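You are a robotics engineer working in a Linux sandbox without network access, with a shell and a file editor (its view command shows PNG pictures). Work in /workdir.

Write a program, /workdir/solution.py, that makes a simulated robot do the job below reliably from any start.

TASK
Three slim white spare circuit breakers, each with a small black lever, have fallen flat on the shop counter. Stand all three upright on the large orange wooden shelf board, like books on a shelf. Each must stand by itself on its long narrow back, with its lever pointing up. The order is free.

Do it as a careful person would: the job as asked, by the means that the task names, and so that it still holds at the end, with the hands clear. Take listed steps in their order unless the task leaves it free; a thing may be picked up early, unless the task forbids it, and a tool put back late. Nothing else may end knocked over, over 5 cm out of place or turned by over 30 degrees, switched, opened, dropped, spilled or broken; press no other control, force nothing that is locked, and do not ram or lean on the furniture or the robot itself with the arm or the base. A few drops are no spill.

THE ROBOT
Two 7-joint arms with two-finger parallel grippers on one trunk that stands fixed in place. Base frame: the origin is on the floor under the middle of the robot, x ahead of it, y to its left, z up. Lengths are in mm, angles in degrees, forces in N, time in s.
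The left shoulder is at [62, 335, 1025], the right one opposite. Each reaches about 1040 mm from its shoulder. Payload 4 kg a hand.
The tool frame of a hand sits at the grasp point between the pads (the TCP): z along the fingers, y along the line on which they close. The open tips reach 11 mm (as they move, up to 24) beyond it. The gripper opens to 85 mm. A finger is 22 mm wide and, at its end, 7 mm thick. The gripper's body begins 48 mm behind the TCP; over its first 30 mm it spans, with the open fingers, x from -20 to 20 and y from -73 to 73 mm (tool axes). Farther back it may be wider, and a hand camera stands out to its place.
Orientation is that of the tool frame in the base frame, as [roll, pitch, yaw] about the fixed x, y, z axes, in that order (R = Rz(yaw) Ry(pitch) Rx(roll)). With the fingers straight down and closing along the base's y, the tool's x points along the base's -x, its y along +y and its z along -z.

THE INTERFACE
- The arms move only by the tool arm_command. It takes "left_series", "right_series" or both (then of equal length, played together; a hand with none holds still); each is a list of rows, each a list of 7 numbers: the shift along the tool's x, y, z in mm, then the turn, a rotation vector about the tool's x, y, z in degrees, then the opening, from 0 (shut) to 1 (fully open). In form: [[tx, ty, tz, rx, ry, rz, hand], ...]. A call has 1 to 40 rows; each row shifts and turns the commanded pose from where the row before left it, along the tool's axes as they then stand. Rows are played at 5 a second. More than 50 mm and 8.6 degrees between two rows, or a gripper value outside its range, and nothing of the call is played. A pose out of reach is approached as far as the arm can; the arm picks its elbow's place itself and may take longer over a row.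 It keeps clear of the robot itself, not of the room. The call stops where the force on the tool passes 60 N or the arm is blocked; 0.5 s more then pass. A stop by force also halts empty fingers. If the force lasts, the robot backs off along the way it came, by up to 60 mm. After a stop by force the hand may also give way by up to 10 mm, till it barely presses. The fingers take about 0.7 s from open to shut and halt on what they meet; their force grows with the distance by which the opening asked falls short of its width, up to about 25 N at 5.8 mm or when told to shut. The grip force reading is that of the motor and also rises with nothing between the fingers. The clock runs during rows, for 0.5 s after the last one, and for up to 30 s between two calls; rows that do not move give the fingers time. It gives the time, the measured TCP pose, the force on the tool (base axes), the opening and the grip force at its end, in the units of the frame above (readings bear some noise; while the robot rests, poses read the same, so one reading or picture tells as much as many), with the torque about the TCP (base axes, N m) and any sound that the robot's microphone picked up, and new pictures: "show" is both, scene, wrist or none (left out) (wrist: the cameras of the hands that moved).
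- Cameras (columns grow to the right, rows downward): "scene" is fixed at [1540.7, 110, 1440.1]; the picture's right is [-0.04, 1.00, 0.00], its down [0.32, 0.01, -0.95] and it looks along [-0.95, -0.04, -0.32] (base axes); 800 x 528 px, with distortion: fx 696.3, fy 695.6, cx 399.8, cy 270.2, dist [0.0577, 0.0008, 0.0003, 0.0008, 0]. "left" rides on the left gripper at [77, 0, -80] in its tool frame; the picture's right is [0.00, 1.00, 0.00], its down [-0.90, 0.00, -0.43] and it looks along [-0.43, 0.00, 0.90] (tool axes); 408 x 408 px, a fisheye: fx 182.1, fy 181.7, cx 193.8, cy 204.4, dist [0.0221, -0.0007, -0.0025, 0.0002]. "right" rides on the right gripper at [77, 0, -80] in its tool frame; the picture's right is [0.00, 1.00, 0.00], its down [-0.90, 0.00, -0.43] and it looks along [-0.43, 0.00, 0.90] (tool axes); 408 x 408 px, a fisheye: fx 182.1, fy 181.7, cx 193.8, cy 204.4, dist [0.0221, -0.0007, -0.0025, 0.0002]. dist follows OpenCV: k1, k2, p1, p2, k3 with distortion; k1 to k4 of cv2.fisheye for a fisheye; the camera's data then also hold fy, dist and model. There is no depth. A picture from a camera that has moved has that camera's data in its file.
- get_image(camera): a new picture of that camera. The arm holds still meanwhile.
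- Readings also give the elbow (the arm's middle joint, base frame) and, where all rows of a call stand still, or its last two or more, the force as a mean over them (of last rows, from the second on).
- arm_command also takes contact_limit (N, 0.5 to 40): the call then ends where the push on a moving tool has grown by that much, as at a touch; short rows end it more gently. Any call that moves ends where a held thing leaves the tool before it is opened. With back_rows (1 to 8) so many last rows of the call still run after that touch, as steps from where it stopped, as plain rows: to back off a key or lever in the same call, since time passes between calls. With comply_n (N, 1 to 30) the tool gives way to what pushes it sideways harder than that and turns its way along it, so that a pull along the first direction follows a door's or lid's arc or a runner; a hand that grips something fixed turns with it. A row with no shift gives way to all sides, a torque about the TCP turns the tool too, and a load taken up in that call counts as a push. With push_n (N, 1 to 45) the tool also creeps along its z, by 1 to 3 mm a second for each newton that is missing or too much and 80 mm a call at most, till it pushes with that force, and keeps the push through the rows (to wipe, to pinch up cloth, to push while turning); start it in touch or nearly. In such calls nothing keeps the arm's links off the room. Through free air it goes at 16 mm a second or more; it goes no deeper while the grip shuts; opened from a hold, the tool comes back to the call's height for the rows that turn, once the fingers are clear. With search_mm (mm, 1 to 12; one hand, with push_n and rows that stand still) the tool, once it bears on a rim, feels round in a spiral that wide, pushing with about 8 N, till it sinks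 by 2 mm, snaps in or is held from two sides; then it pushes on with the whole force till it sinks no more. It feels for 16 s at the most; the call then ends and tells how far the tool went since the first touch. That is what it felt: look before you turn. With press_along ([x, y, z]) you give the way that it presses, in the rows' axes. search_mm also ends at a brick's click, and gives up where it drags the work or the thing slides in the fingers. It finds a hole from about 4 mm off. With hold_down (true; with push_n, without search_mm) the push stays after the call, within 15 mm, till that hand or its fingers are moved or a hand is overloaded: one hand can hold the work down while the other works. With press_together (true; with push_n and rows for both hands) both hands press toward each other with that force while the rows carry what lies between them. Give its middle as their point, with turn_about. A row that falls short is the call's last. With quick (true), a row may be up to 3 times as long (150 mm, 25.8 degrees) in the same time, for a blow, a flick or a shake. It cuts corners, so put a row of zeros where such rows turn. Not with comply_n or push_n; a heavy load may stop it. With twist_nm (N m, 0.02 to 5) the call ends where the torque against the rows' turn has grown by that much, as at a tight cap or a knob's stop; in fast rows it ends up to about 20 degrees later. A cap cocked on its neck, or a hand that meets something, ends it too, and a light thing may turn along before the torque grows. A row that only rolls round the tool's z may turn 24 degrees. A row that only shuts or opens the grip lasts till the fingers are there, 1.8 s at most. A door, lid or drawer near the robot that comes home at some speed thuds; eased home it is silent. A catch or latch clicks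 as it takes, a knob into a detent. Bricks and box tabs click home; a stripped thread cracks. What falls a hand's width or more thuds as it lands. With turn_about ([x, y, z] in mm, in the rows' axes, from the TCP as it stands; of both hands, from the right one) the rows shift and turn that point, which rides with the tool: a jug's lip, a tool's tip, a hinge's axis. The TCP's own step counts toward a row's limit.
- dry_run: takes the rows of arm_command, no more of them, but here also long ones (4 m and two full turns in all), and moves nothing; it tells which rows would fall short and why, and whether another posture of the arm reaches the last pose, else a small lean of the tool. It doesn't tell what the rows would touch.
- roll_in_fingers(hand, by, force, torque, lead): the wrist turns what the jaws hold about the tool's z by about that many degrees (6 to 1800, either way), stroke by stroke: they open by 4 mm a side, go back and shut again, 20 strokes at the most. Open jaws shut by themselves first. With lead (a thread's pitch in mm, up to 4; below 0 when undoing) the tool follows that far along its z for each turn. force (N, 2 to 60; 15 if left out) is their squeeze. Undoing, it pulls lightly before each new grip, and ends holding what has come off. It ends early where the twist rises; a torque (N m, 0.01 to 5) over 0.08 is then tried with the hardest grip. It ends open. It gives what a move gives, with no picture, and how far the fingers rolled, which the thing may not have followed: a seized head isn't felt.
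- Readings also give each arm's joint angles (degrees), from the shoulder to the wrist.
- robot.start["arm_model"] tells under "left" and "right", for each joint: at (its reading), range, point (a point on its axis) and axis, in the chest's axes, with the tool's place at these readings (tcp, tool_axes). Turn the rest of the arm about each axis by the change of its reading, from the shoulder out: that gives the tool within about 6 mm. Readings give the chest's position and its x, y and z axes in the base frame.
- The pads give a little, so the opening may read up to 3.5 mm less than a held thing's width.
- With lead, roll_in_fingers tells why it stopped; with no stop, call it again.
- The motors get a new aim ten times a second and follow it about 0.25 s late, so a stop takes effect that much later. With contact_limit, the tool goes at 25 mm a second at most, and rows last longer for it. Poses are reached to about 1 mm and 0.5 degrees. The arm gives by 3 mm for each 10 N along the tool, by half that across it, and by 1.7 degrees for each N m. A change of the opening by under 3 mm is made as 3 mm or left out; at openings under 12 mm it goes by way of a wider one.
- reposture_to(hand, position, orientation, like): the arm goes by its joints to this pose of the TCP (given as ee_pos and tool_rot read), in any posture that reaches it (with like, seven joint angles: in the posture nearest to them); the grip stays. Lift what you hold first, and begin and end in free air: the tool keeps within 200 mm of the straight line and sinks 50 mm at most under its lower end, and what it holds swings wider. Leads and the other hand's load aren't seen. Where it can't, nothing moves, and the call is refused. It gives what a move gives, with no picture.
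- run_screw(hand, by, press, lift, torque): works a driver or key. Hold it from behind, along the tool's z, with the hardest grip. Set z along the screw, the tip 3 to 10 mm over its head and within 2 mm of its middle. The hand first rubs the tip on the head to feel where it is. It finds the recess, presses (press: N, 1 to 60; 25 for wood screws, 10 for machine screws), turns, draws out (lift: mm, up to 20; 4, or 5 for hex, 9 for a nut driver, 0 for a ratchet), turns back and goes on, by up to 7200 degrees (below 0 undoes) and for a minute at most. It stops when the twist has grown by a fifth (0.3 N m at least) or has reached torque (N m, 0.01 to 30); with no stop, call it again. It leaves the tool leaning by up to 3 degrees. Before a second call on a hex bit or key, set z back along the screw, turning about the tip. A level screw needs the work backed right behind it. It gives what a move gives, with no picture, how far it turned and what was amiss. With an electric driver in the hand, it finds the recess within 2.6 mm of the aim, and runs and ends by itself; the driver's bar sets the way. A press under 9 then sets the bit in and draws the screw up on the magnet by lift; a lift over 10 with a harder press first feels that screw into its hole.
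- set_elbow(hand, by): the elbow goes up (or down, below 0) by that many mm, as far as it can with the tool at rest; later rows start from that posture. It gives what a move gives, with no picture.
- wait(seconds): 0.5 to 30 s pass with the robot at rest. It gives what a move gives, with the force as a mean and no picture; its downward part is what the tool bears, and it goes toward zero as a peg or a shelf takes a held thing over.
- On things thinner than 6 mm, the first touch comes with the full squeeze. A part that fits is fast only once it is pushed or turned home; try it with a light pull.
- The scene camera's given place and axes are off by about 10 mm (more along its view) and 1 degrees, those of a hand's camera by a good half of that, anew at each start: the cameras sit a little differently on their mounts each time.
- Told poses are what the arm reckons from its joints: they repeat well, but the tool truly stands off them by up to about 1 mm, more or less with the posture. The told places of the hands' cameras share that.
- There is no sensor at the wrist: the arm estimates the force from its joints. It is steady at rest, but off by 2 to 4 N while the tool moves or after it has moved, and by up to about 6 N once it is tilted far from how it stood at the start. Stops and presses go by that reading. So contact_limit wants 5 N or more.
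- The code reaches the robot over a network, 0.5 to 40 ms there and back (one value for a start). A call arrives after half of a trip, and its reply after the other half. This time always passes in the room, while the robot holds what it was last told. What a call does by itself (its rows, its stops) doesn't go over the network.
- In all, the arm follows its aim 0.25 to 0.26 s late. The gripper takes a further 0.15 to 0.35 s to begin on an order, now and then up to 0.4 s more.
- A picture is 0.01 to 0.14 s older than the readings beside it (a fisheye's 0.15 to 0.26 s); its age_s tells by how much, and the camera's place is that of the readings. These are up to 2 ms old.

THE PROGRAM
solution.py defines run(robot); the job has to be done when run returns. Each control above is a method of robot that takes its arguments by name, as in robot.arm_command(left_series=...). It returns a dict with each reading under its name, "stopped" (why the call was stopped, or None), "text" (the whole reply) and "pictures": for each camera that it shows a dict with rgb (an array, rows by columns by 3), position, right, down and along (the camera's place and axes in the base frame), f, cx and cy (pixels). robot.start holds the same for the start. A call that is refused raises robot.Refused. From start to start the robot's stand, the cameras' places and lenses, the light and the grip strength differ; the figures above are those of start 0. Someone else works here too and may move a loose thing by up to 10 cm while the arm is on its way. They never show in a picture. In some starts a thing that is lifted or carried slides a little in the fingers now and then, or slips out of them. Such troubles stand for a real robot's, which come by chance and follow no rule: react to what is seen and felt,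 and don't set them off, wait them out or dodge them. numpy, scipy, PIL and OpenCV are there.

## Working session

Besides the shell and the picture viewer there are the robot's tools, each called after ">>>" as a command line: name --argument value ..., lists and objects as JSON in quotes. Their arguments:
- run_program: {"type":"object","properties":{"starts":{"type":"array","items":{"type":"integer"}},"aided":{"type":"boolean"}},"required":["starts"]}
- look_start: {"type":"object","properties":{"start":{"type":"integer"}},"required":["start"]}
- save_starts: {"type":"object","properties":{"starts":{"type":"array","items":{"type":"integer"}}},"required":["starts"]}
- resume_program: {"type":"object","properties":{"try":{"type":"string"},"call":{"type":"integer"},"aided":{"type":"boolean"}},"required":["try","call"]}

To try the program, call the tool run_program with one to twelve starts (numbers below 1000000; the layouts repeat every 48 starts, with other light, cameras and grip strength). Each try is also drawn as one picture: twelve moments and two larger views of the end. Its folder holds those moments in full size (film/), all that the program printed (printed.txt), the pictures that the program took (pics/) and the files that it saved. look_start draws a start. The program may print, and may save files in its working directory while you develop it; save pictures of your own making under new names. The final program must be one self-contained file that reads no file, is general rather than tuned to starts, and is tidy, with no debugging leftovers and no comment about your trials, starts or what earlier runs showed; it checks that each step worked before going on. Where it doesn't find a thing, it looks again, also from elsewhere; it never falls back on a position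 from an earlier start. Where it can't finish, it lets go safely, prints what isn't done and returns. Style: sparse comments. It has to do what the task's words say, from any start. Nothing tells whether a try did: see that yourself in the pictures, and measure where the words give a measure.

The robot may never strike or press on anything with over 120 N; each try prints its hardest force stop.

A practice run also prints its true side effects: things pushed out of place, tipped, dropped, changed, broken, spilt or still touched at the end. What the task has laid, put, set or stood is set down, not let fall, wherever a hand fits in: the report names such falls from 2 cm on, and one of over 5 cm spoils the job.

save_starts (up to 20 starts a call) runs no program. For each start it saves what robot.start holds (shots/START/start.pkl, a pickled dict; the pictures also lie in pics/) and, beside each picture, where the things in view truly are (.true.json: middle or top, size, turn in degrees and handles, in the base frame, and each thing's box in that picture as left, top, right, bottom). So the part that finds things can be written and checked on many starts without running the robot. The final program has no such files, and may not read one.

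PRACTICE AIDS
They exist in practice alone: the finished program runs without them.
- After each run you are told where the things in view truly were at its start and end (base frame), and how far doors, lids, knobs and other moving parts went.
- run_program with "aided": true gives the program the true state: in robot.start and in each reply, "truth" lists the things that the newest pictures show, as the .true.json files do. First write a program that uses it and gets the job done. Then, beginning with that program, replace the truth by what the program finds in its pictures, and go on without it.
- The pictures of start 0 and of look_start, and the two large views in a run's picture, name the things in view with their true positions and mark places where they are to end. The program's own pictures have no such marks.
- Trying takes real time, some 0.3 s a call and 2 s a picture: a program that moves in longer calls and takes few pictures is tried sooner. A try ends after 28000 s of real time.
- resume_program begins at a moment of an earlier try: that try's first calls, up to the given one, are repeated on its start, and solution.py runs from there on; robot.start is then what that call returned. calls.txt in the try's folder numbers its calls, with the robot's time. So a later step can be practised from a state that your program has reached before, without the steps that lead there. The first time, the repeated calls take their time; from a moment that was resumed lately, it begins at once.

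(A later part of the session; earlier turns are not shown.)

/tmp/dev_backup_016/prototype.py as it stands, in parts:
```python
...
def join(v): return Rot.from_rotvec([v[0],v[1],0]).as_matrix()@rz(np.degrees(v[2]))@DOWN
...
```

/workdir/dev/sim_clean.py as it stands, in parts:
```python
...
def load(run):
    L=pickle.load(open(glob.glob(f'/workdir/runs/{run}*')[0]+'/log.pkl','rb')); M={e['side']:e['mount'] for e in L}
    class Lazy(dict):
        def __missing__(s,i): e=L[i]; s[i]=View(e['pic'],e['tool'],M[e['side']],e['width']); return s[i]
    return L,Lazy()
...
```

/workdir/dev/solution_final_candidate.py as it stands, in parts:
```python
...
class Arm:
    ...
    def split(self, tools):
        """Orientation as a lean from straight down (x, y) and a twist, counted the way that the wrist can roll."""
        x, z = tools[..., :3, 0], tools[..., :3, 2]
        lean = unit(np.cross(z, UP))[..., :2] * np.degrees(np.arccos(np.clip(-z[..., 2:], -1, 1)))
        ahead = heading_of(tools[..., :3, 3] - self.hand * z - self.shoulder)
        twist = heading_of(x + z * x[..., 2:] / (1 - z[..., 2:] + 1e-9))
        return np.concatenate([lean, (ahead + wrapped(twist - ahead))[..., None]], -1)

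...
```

```bash
cd /workdir && cat dev/p4_arm.py
```

```text
def pointing(heading, tilt):
    """Tool orientation that leans from straight down towards the heading, with the camera on top."""
    return turn("z", heading) @ turn("y", -tilt) @ DOWN


def heading_of(vectors):
    return np.degrees(np.arctan2(vectors[..., 1], vectors[..., 0]))


def wrapped(degrees):
    return (degrees + 180) % 360 - 180


class Arm:
    def __init__(self, robot, side):
        self.robot, self.side = robot, side
        start, model = robot.start, robot.start["arm_model"][side]
        joints = np.array([model["point"][i] for i in (1, 3, 5)] + [model["tcp"]], float)
        self.shoulder = joints[0] @ np.array(start["chest axes"]) + start["chest position"]
        self.upper, self.fore, self.hand = np.linalg.norm(np.diff(joints, axis=0), axis=1)
        self.outward = np.sign(self.shoulder[1])
        self.opening = OPEN
        self.read(start)
        picture = start["pictures"][side]
        camera = frame(np.column_stack([picture[key] for key in ("right", "down", "along")]), picture["position"])
        self.mount = np.linalg.inv(self.pose) @ frame(Rotation.from_matrix(camera[:3, :3]).as_matrix(), camera[:3, 3])

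    def read(self, reply):
        rotation = turn("xyz", reply[f"{self.side}_tool_rot"])
        self.pose = self.aim = frame(rotation, reply[f"{self.side}_ee_pos"])
        self.width = reply[f"{self.side}_grip_width"]

    def look(self):
        picture = self.robot.get_image(camera=self.side)["pictures"][self.side]
        return View(picture, self.pose, self.mount, self.width)

    def split(self, tools):
        """Orientation as a lean from straight down (x, y) and a twist, counted the way that the wrist can roll."""
        x, z = tools[..., :3, 0], tools[..., :3, 2]
        lean = unit(np.cross(z, UP))[..., :2] * np.degrees(np.arccos(np.clip(-z[..., 2:], -1, 1)))
        ahead = heading_of(tools[..., :3, 3] - self.hand * z - self.shoulder)
        twist = heading_of(x + z * x[..., 2:] / (1 - z[..., 2:] + 1e-9))
        return np.concatenate([lean, (ahead + wrapped(twist - ahead))[..., None]], -1)

    def blend(self, a, b, shares):
        shares = np.asarray(shares, float)[:, None]
        parts = self.split(a) * (1 - shares) + self.split(b) * shares
        lean = Rotation.from_rotvec(parts * [1, 1, 0], degrees=True).as_matrix()
        return frames(lean @ turn("z", parts[:, 2:]) @ DOWN, a[:3, 3] * (1 - shares) + b[:3, 3] * shares)

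    def between(self, a, b, mm, degrees):
        steps = max(np.linalg.norm(b[:3, 3] - a[:3, 3]) / mm, np.linalg.norm(self.split(b) - self.split(a)) / degrees)
        return self.blend(a, b, np.linspace(0, 1, int(steps) + 2)[1:])

    def strain(self, tools):
        """How awkward the poses are with the elbow up; infinite if out of reach."""
        z = tools[..., :3, 2]
        wrist = tools[..., :3, 3] - self.hand * z - self.shoulder
        span, way = np.linalg.norm(wrist, axis=-1), unit(wrist)
        along = (self.upper ** 2 - self.fore ** 2 + span ** 2) / (2 * span)
        rise = np.sqrt(np.maximum(self.upper ** 2 - along ** 2, 0))
        elbow = along[..., None] * way + rise[..., None] * unit(UP - way * way[..., 2:])
        bend = np.degrees(np.arccos(np.clip((unit(wrist - elbow) * z).sum(-1), -1, 1)))
        twist = np.abs(self.split(tools)[..., 2] - heading_of(wrist))
        spare = self.upper + self.fore - span
        across = -self.outward * (wrist[..., 1] + self.shoulder[1])
        excess = [(70 - spare) / 60, (bend - 90) / 20, (twist - 90) / 60, (420 - span) / 100, across / 120,
                  (z[..., 2] + 0.48) / 0.2]
        cost = sum(np.maximum(part, 0) ** 2 for part in excess)
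        return np.where((spare > 14) & (bend < 112) & (twist < 160) & (span > 300) & (across < 220), cost, np.inf)

    def rows(self, poses):
        steps = np.linalg.inv([self.aim, *poses[:-1]]) @ np.array(poses)
        turns = Rotation.from_matrix(steps[:, :3, :3]).as_rotvec(degrees=True)
        return np.column_stack([steps[:, :3, 3], turns, np.full(len(steps), self.opening / OPEN)]).round(3).tolist()

    def can_follow(self, poses):
        picks = np.unique(np.linspace(0, len(poses) - 1, 40).round().astype(int))
        try:
            reply = self.robot.dry_run(**{f"{self.side}_series": self.rows([poses[i] for i in picks])})
        except self.robot.Refused:
            return False
        return not any("would fall short" in key for key in reply)

    def move(self, goals, mm=30, degrees=7, **options):
        """Goes through the goals and comes to rest; returns why it was stopped, if it was."""
        poses = [self.aim]
        for goal in np.reshape(goals, (-1, 4, 4)):
            poses += list(self.between(poses[-1], goal, mm, degrees))
        rows = self.rows(poses[1:] + poses[-1:] * 2)
        for first in range(0, len(rows), 40):
            try:
                reply = self.robot.arm_command(**{f"{self.side}_series": rows[first:first + 40]}, **options)
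            except self.robot.Refused as refusal:
                return f"refused: {refusal}"
            self.read(reply)
            if reply["stopped"]:
                return reply["stopped"]
        if options:
            # The hand may be pressing on something, so its aim can lie beyond where it is.
            self.aim = poses[-1]
        return None

    def raise_elbow(self):
        """Undoes the sideways drift of the elbow that builds up over many moves."""
        with contextlib.suppress(self.robot.Refused):
            self.read(self.robot.set_elbow(hand=self.side, by=200))

    def is_at(self, goal, mm=4):
        return np.linalg.norm(self.pose[:3, 3] - goal[:3, 3]) < mm and turn_between(self.pose, goal) < 3

    def set_fingers(self, opening):
        if np.linalg.norm(self.aim[:3, 3] - self.pose[:3, 3]) > 1.5:
            self.move(self.pose)
        self.opening = opening
        self.move(self.aim)
```

```bash
cd /workdir && cat > dev/cycles.py <<'EOF'
import sys, glob, os
for s in range(200, 212):
    d = f"runs/022_start{s}"
    calls = [l.split() for l in open(d + "/calls.txt")]
    cams = [os.path.basename(p).split("_")[1][0] for p in sorted(glob.glob(d + "/pics/*.png")) if not os.path.basename(p).startswith("000")]
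    n = sum(c[3] == "get_image" for c in calls)
    assert n == len(cams), (s, n, len(cams))
    it = iter(cams); t = 0; seq = []
    for c in calls:
        dt = float(c[1]) - t; t = float(c[1])
        seq.append({"get_image": lambda: next(it).upper(), "dry_run": lambda: "|", "set_elbow": lambda: "e", "arm_command": lambda: f"{dt:.1f}"}[c[3]]())
    print("==", s)
    line = []
    for k, x in enumerate(seq):
        if x == "|" and (k == 0 or seq[k-1] != "|"):
            print("  ", " ".join(line)); line = [f"[{k+1}]"]
        elif x != "|":
            line.append(x)
    print("  ", " ".join(line))
EOF
python3 dev/cycles.py
```

```text
== 200
   5.3 L 5.5 R 2.5 R
   [7] 3.4 R 1.3 2.9 2.0 1.3 2.4 2.9 1.5 1.9 L 3.5 R 3.1 R e
   [24] 5.5 R 1.3 2.9 2.2 1.7 8.5 3.3 R 3.2 2.5 R 2.6 1.9 L 4.1 R 3.1 R e
   [45] 3.5 R 1.3 2.9 1.7 1.6 3.3 2.8 1.7 1.9 L 3.6 R 3.0 R e
   [62] 5.3 R 1.3 2.9 1.7 1.6 8.6 3.3 R 3.0 2.7 R 2.5 1.9 L 3.7 R 3.0 R e
   [83] 4.1 R 1.2 2.9 2.0 1.6 4.6 2.8 1.6 1.9 L 3.7 R 3.1 R e
   [100] 5.4 R 1.3 2.9 1.5 1.6 8.5 3.4 R 2.9 2.5 R 2.6 1.9 L 3.5 R 3.1 R e
== 201
   5.3 L 5.5 R 2.5 R
   [7] 3.0 R 1.2 2.9 1.7 1.6 2.7 3.0 1.5 1.9 L 3.3 R 3.1 R e
   [24] 4.9 R 1.3 2.8 2.0 1.7 8.5 2.5 R 3.0 3.2 R 2.6 1.9 L 4.3 R 3.0 R e
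   [45] 3.3 R 1.2 2.9 2.2 1.6 2.5 2.8 1.5 1.9 L 3.7 R 3.0 R e
   [62] 5.3 R 1.8 2.9 1.7 1.6 8.5 3.3 R 2.9 2.7 R 2.4 1.9 L 4.0 R 3.1 R e
   [83] 3.9 R 1.3 2.9 1.7 1.5 3.5 3.0 1.5 1.9 L 4.1 R 3.1 R e
   [100] 5.4 R 1.2 2.9 1.7 1.6 8.5 3.3 R 3.0 2.6 R 2.6 1.9 L 3.9 R 3.0 R e
== 202
   5.4 L 5.5 R 2.5 R
   [7] 3.4 R L 4.1 R 3.1 R e
   [16] 4.9 R 1.3 2.9 1.8 1.6 8.5 2.8 R 3.0 2.8 R 2.7 1.9 L 3.5 R 3.1 R e
   [37] 3.4 R 1.3 2.9 2.0 1.5 2.6 3.1 1.5 1.9 L 3.6 R 3.1 R e
   [54] 5.3 R 1.3 3.0 1.7 1.6 8.6 3.1 R 3.0 2.4 R 2.8 1.9 L 3.3 R 3.1 R e
   [75] 3.5 R 1.2 2.9 2.1 1.5 3.8 3.6 1.7 1.9 L 4.2 R 3.0 R e
   [92] 5.9 R 1.3 2.9 1.7 1.9 8.5 4.1 R 2.9 2.2 R 2.6 1.9 L 3.1 R 3.0 R e
== 203
   5.4 L 5.5 R 2.5 R
   [7] 3.3 R 1.3 2.9 1.7 1.6 2.3 3.2 1.5 2.0 L 3.5 R 3.1 R e
   [24] 5.5 R L 6.4 R 3.1 R e
   [33] 5.4 R 1.3 2.9 1.8 2.4 8.6 3.1 R 3.1 2.2 R 2.8 1.9 L 3.9 R 3.1 R e
   [54] 3.5 R 1.2 3.0 1.7 1.6 2.7 3.3 1.6 1.9 L 3.7 R 3.1 R e
   [71] 5.4 R 1.3 2.9 1.7 1.6 8.6 3.3 R 3.0 2.5 R 2.6 1.9 L 3.7 R 3.1 R e
   [92] 3.7 R 1.3 2.9 1.7 1.6 2.7 3.2 1.6 1.9 L 3.9 R 3.1 R e
   [109] 5.6 R 1.3 2.9 2.0 1.9 8.5 3.2 R 3.1 2.1 R 2.8 2.0 L 3.5 R 3.1 R e
== 204
   5.3 L 5.5 R 2.5 R
   [7] 3.3 R 1.3 2.9 2.2 1.6 2.4 3.0 1.5 2.0 L 3.5 R 3.1 R e
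   [24] 5.5 R 1.3 2.9 1.5 1.7 8.6 3.3 R 3.1 2.9 R 2.8 1.9 L 4.2 R 3.1 R e
   [45] 3.6 R 1.3 2.9 2.2 1.6 3.3 3.0 1.8 1.9 L 3.7 R 3.1 R e
   [62] 5.4 R 1.3 2.9 2.3 1.7 8.5 3.4 R 3.0 2.8 R 2.8 1.9 L 3.7 R 3.1 R e
   [83] 4.1 R 1.2 3.0 1.7 1.6 4.6 3.1 1.5 2.0 L 3.7 R 3.1 R e
   [100] 5.4 R 1.3 2.9 1.6 1.6 5.1 1.1 2.0 1.9 L 3.5 R 3.1 R e
   [117] 4.6 R 1.3 2.9 2.2 1.5 5.4 3.2 1.7 2.0 L 4.1 R 3.0 R e
   [134] 5.3 R 1.3 2.9 1.7 1.7 2.9 1.1 2.0 1.9 L 4.4 R 3.1 R e
   [151] 3.4 R 1.3 3.0 1.7 1.6 4.1 3.2 1.5 2.0 L 3.7 R 3.1 R e
   [168] 5.4 R 1.3 3.0 1.7 1.7 8.5 3.4 R 3.0 2.7 R 2.9 1.9 L 3.5 R 3.1 R e
== 205
   5.3 L 5.5 R 2.5 R
   [7] 3.1 R L 3.5 R 3.0 R e
   [16] 3.3 R 1.3 2.8 1.8 1.5 2.5 3.1 1.5 1.9 L 3.7 R 3.1 R e
   [33] 5.3 R 1.3 2.9 1.7 1.6 8.5 3.3 R 3.3 2.4 R 2.6 1.9 L 4.3 R 3.1 R e
   [54] 3.5 R 1.3 2.8 2.0 1.6 3.7 1.1 1.9 1.9 L 3.3 R 3.0 R e
   [71] 4.9 R 1.2 2.9 1.7 1.6 8.5 2.3 R 3.0 2.5 R 2.5 2.0 L 4.0 R 3.1 R e
   [92] 3.9 R 1.2 2.9 2.0 1.5 3.5 3.4 1.5 1.9 L 4.0 R 3.1 R e
   [109] 5.3 R 1.3 2.8 2.2 1.7 8.5 3.3 R 2.8 2.7 R 2.6 1.9 L 3.9 R 3.0 R e
== 206
   5.3 L 5.5 R 2.5 R
   [7] 3.3 R 1.3 2.9 2.0 1.5 2.3 3.1 1.5 1.9 L 3.7 R 3.1 R e
   [24] 5.3 R 1.3 2.9 2.0 1.7 1.1 1.9 1.9 L 6.1 R 3.1 R e
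   [40] 5.3 R 1.2 2.9 2.2 1.6 8.6 3.3 R 2.8 2.9 R 2.5 1.9 L 3.5 R 3.0 R e
   [61] 3.3 R 1.2 2.9 1.7 1.6 2.2 1.0 2.1 2.0 L 3.6 R 3.1 R e
   [78] 5.7 R 1.3 2.9 1.7 1.6 8.5 3.3 R 2.9 2.3 R 2.8 1.9 L 3.3 R 3.1 R e
   [99] 3.5 R 1.3 2.8 1.7 1.6 3.9 3.0 1.5 1.9 L 4.3 R 3.0 R e
   [116] 5.9 R 1.2 2.9 2.2 1.4 1.1 1.9 1.9 L 6.7 R 3.1 R e
   [132] 5.8 R 1.2 2.9 1.7 1.8 8.5 4.0 R 3.1 2.6 R 2.6 1.9 L 3.1 R 3.0 R e
== 207
   5.3 L 5.5 R 2.5 R
   [7] 3.1 R 1.7 L 3.9 R 3.0 R e
   [17] 3.1 R 1.3 2.8 1.8 1.5 2.6 1.1 2.0 1.9 L 3.4 R 3.1 R e
   [34] 4.5 R 1.3 2.9 2.2 1.4 1.1 1.9 1.9 L 5.5 R 3.1 R e
   [50] 4.7 R 1.2 2.9 1.7 1.7 8.5 3.0 R 2.7 2.7 R 2.5 1.9 L 4.8 R 3.0 R e
   [71] 3.5 R 1.2 2.9 2.2 1.6 2.3 0.5 2.2 1.9 L 3.4 R 3.1 R e
   [88] 3.3 R 1.3 2.8 2.1 1.5 2.3 2.2 1.4 1.5 1.9 L 3.5 R 3.0 R e
   [106] 5.3 R 1.3 2.9 2.2 1.6 8.5 3.3 R 2.9 2.6 R 2.4 1.9 L 3.7 R 3.1 R e
   [127] 3.7 R 1.3 2.9 1.7 1.5 2.2 1.1 1.9 1.9 L 3.7 R 3.1 R e
   [144] 3.5 R 1.2 2.9 2.2 1.3 1.1 2.1 1.9 L 3.5 R 3.1 R e
   [160] 3.5 R 1.3 2.9 1.7 1.6 2.7 3.1 1.7 1.9 L 3.6 R 3.1 R e
   [177] 5.1 R 1.3 2.8 2.0 1.7 2.5 1.1 1.9 1.9 L 4.9 R 3.1 R e
   [194] 3.5 R 1.3 2.8 1.8 1.5 3.1 3.0 1.7 1.9 L 3.7 R 3.1 R e
   [211] 5.2 R 1.2 2.9 1.5 1.4 1.1 1.9 1.9 L 6.5 R 3.1 R e
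   [228] 5.1 R 1.3 2.9 1.7 1.6 1.9 1.1 1.9 1.9 L 5.9 R 3.0 R e
   [246] 3.6 R 1.2 2.9 1.7 1.6 2.5 3.0 1.9 1.9 L 3.5 R 3.0 R e
   [263] 5.5 R 1.3 2.9 2.2 1.6 2.3 1.1 1.9 1.9 L 5.1 R 3.1 R e
   [280] 3.3 R 1.3 2.9 2.2 1.6 2.9 3.2 1.7 1.9 L 3.4 R 3.0 R e
   [297] 5.4 R 1.2 2.9 1.7 1.7 8.5 3.3 R 2.8 2.1 R 2.8 1.9 L 3.3 R 3.1 R e
== 208
   5.3 L 5.6 R 2.5 R
   [7] 3.3 R 1.3 2.9 1.7 1.6 2.3 3.0 1.5 1.9 L 3.5 R 3.1 R e
   [24] 5.5 R L 6.3 R 3.1 R e
   [33] 4.7 R 1.2 2.9 2.3 1.8 8.6 3.3 R 3.0 2.5 R 2.7 1.9 L 4.1 R 3.1 R e
   [54] 3.6 R 1.3 2.9 1.7 1.4 1.1 2.2 1.9 L 4.1 R 3.1 R e
   [70] 3.5 R 1.3 2.9 1.7 1.6 3.3 3.1 1.5 1.9 L 3.7 R 3.1 R e
   [87] 5.3 R 1.3 2.9 2.0 1.6 8.6 3.3 R 2.9 2.0 1.6 R 2.7 1.9 L 3.9 R 3.1 R e
   [109] 4.1 R 1.3 2.9 1.7 1.6 4.5 3.0 1.5 2.0 L 3.6 R 3.0 R e
   [126] 5.4 R 1.2 2.9 2.1 1.2 1.1 2.0 1.9 L 6.1 R 3.1 R e
   [142] 5.3 R 1.2 2.9 1.7 1.7 8.5 3.3 R 3.0 2.3 R 2.6 2.0 L 3.7 R 3.1 R e
== 209
   5.3 L 5.6 R 2.5 R
   [7] 3.2 R 1.3 2.8 2.3 1.5 2.7 2.9 1.6 1.9 L 3.3 R 3.1 R e
   [24] 4.9 R 1.3 2.9 1.7 1.7 8.5 2.5 R 3.1 2.7 R 2.9 1.9 L 4.3 R 3.1 R e
   [45] 3.3 R 1.3 2.9 1.7 1.6 2.7 3.2 1.5 1.9 L 3.8 R 3.0 R e
   [62] 5.3 R 1.3 2.9 1.7 1.6 8.5 3.4 R 2.9 2.8 R 2.6 1.9 L 3.9 R 3.0 R e
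   [83] 4.0 R 1.2 2.9 1.7 1.6 3.5 3.0 1.7 1.9 L 4.1 R 3.1 R e
   [100] 5.4 R 1.2 2.9 1.8 1.6 8.5 3.3 R 2.9 2.9 R 2.5 1.9 L 3.7 R 3.1 R e
== 210
   5.4 L 5.5 R 2.5 R
   [7] 3.4 R L 4.1 R 3.2 R e
   [16] 3.4 R 1.3 3.0 1.7 1.6 2.5 1.1 2.2 1.9 L 3.6 R 3.1 R e
   [33] 5.3 R 1.2 3.0 1.9 1.7 1.1 1.9 2.0 L 6.3 R 3.1 R e
   [49] 5.3 R 1.3 2.9 1.6 2.0 8.6 3.5 1.2 1.7 2.0 1.9 L 3.4 R 3.1 R e
   [68] 3.3 R 1.3 2.9 1.8 1.5 2.6 3.3 1.7 2.0 L 3.9 R 3.1 R e
   [85] 5.8 R 1.3 3.0 1.7 1.7 8.5 3.4 R 3.1 3.0 R 2.8 2.0 L 3.3 R 3.1 R e
   [106] 3.8 R 1.3 2.9 1.6 1.4 1.2 2.1 2.0 L 3.7 R 3.1 R e
   [122] 3.8 R 1.3 2.9 2.3 1.6 4.0 3.4 1.5 2.0 L 4.2 R 3.1 R e
   [139] 6.0 R 1.3 3.0 1.8 1.9 8.7 4.1 R 3.3 2.9 R 3.0 2.0 L 3.1 R 3.1 R e
== 211
   5.3 L 5.5 R 2.5 R
   [7] 3.3 R 1.3 2.9 1.7 1.5 2.8 2.4 1.7 1.9 L 3.5 R 3.1 R e
   [24] 4.8 R L 5.7 R 3.1 R e
   [33] 4.6 R 1.2 2.9 1.7 2.0 8.5 2.3 R 3.0 2.8 R 2.6 1.9 L 3.9 R 3.0 R e
   [54] 3.5 R 1.2 2.9 2.2 1.6 2.5 2.9 1.5 1.9 L 3.4 R 3.1 R e
   [71] 5.4 R 1.2 2.9 1.7 1.6 6.2 1.1 1.9 2.0 L 2.8 R 3.1 R e
   [88] 3.7 R 1.3 2.9 2.2 1.5 3.7 3.0 1.7 1.9 L 4.2 R 3.0 R e
   [105] 5.7 R 1.2 2.9 2.2 1.7 8.5 4.1 R 2.9 2.3 R 2.5 1.9 L 3.7 R 3.0 R e
   [126] 5.0 L 1.3 2.8 2.0 2.2 8.5 1.1 3.4 1.5 1.9 4.3 L 3.1 R 3.1 R e
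   [145] 3.5 L 1.3 2.9 2.2 1.7 8.0 L 2.9 2.3 L 2.6 1.9 5.3 L 3.1 R 3.0 R e
```

```bash
cd /workdir && cat > dev/ends.py <<'EOF'
import glob, json, numpy as np
from PIL import Image, ImageDraw
mid = {200:(734,231),201:(686,282),202:(686,182),203:(684,230),204:(735,233),205:(686,283),206:(687,181),207:(684,227),208:(737,238),209:(685,278),210:(670,172),211:(688,231)}
sheet = Image.new("RGB", (1280, 960))
for k, (s, m) in enumerate(mid.items()):
    d = f"runs/022_start{s}"
    cam = json.load(open(d + "/pics/000_scene.json"))
    im = Image.open(sorted(glob.glob(d + "/film/*.png"))[-1]).convert("RGB")
    v = np.array([*m, 1128.]) - cam["position"]
    z = v @ cam["along"]
    u, w = cam["cx"] + cam["f"] * (v @ cam["right"]) / z, cam["cy"] + cam["f"] * (v @ cam["down"]) / z
    sc = im.width / Image.open(d + "/pics/000_scene.png").width
    r = cam["f"] * 110 / z
    tile = im.crop([int(x * sc) for x in (u - r, w - r, u + r, w + r)]).resize((320, 320), Image.LANCZOS)
    ImageDraw.Draw(tile).text((4, 4), str(s), fill=(255, 255, 0))
    sheet.paste(tile, (k % 4 * 320, k // 4 * 320))
sheet.save("dev/ends_022.png")
EOF
python3 dev/ends.py
```

```text
(no output)
```

View /workdir/dev/ends_022.png

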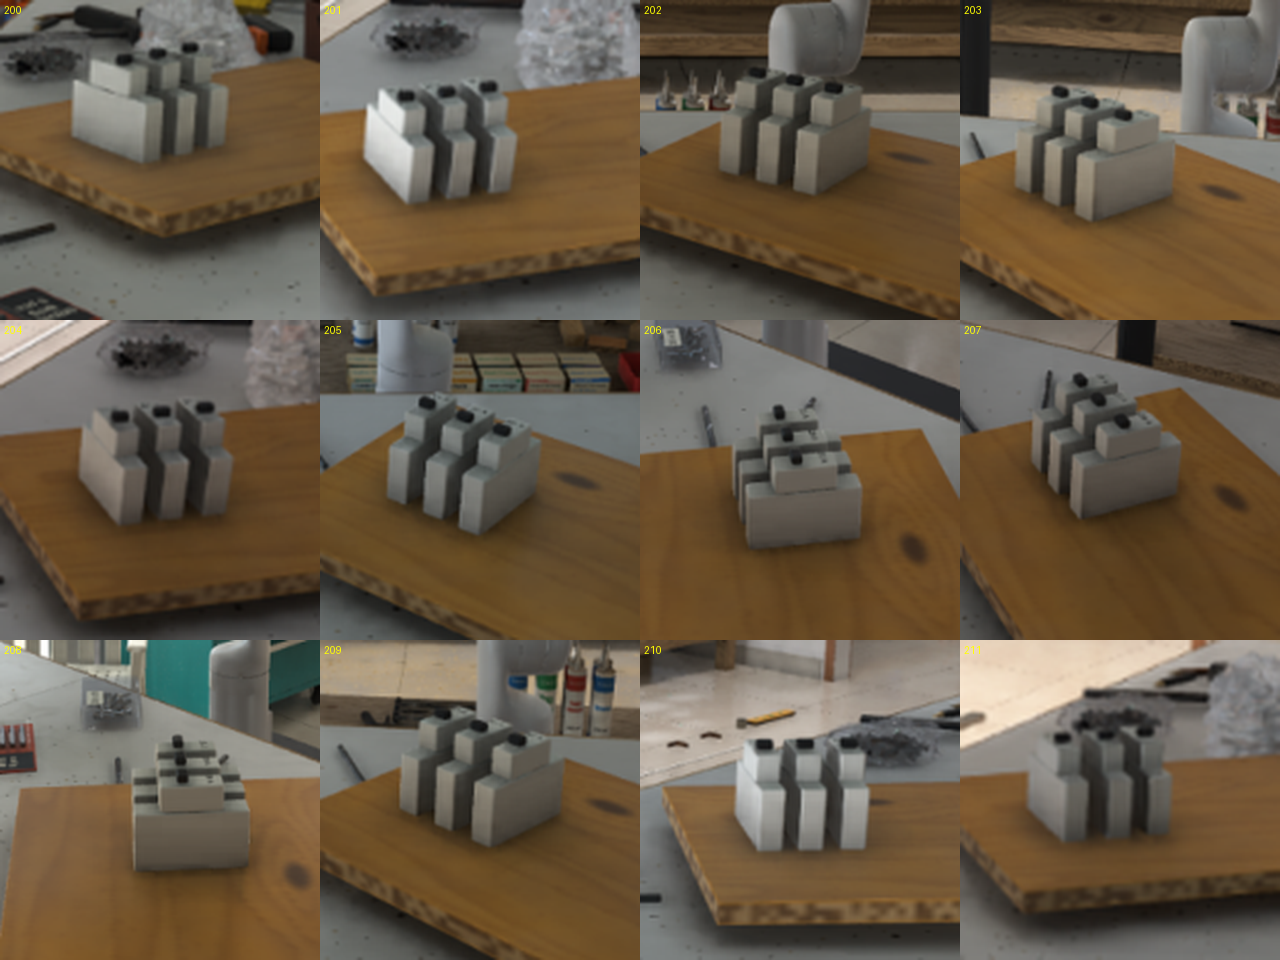

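View /workdir/runs/022_start210/film.png

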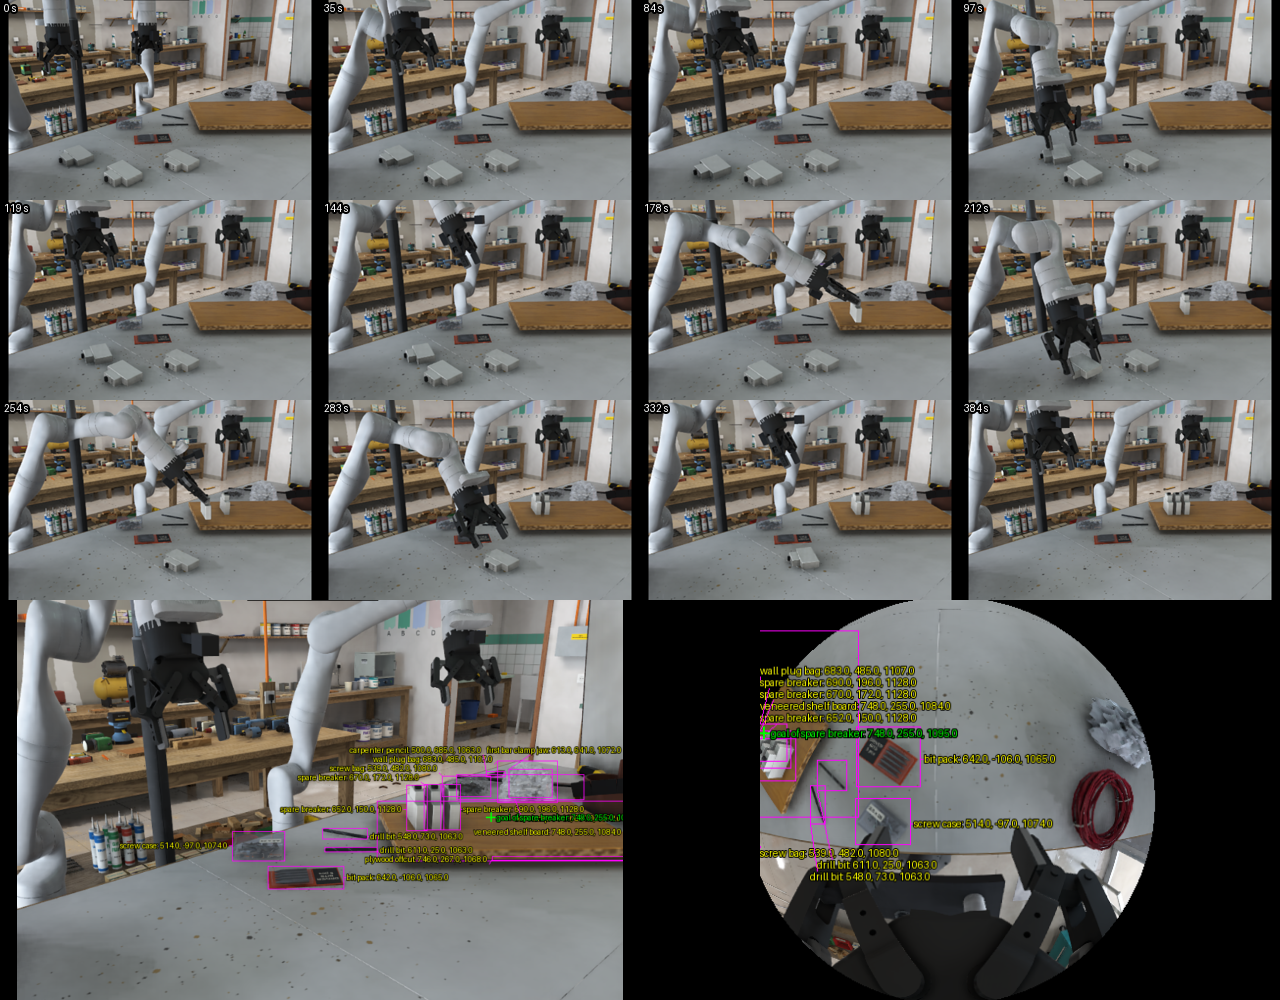

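View /workdir/runs/022_start211/film.png

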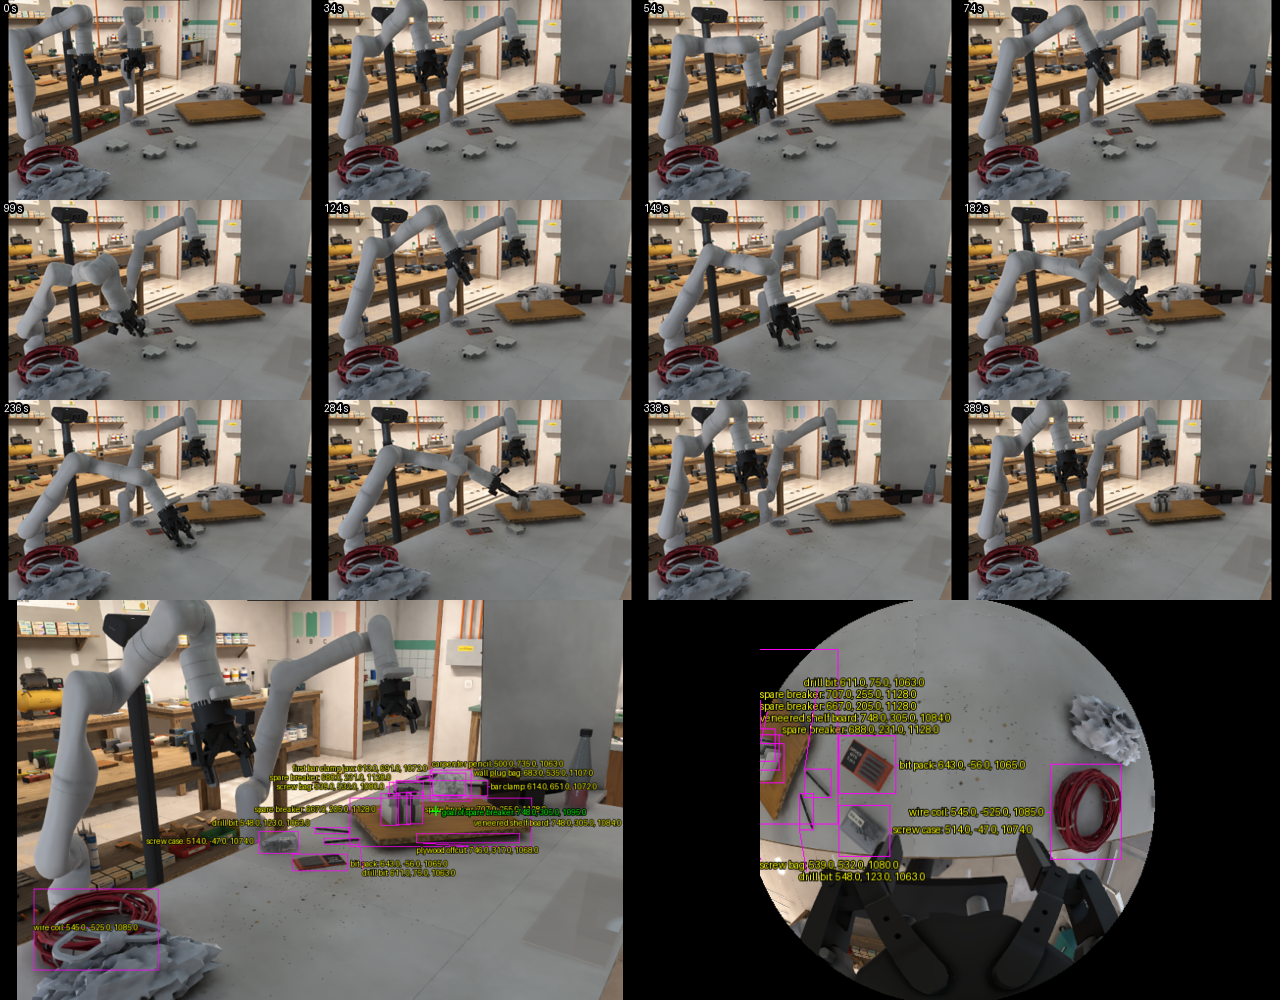

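```bash
cd /workdir && md5sum solution.py dev/solution_final_candidate.py runs/022_start211/solution.py
```

```text
fba27c4b6414e2101f282cdc23ed959c  solution.py
fba27c4b6414e2101f282cdc23ed959c  dev/solution_final_candidate.py
fba27c4b6414e2101f282cdc23ed959c  runs/022_start211/solution.py
```

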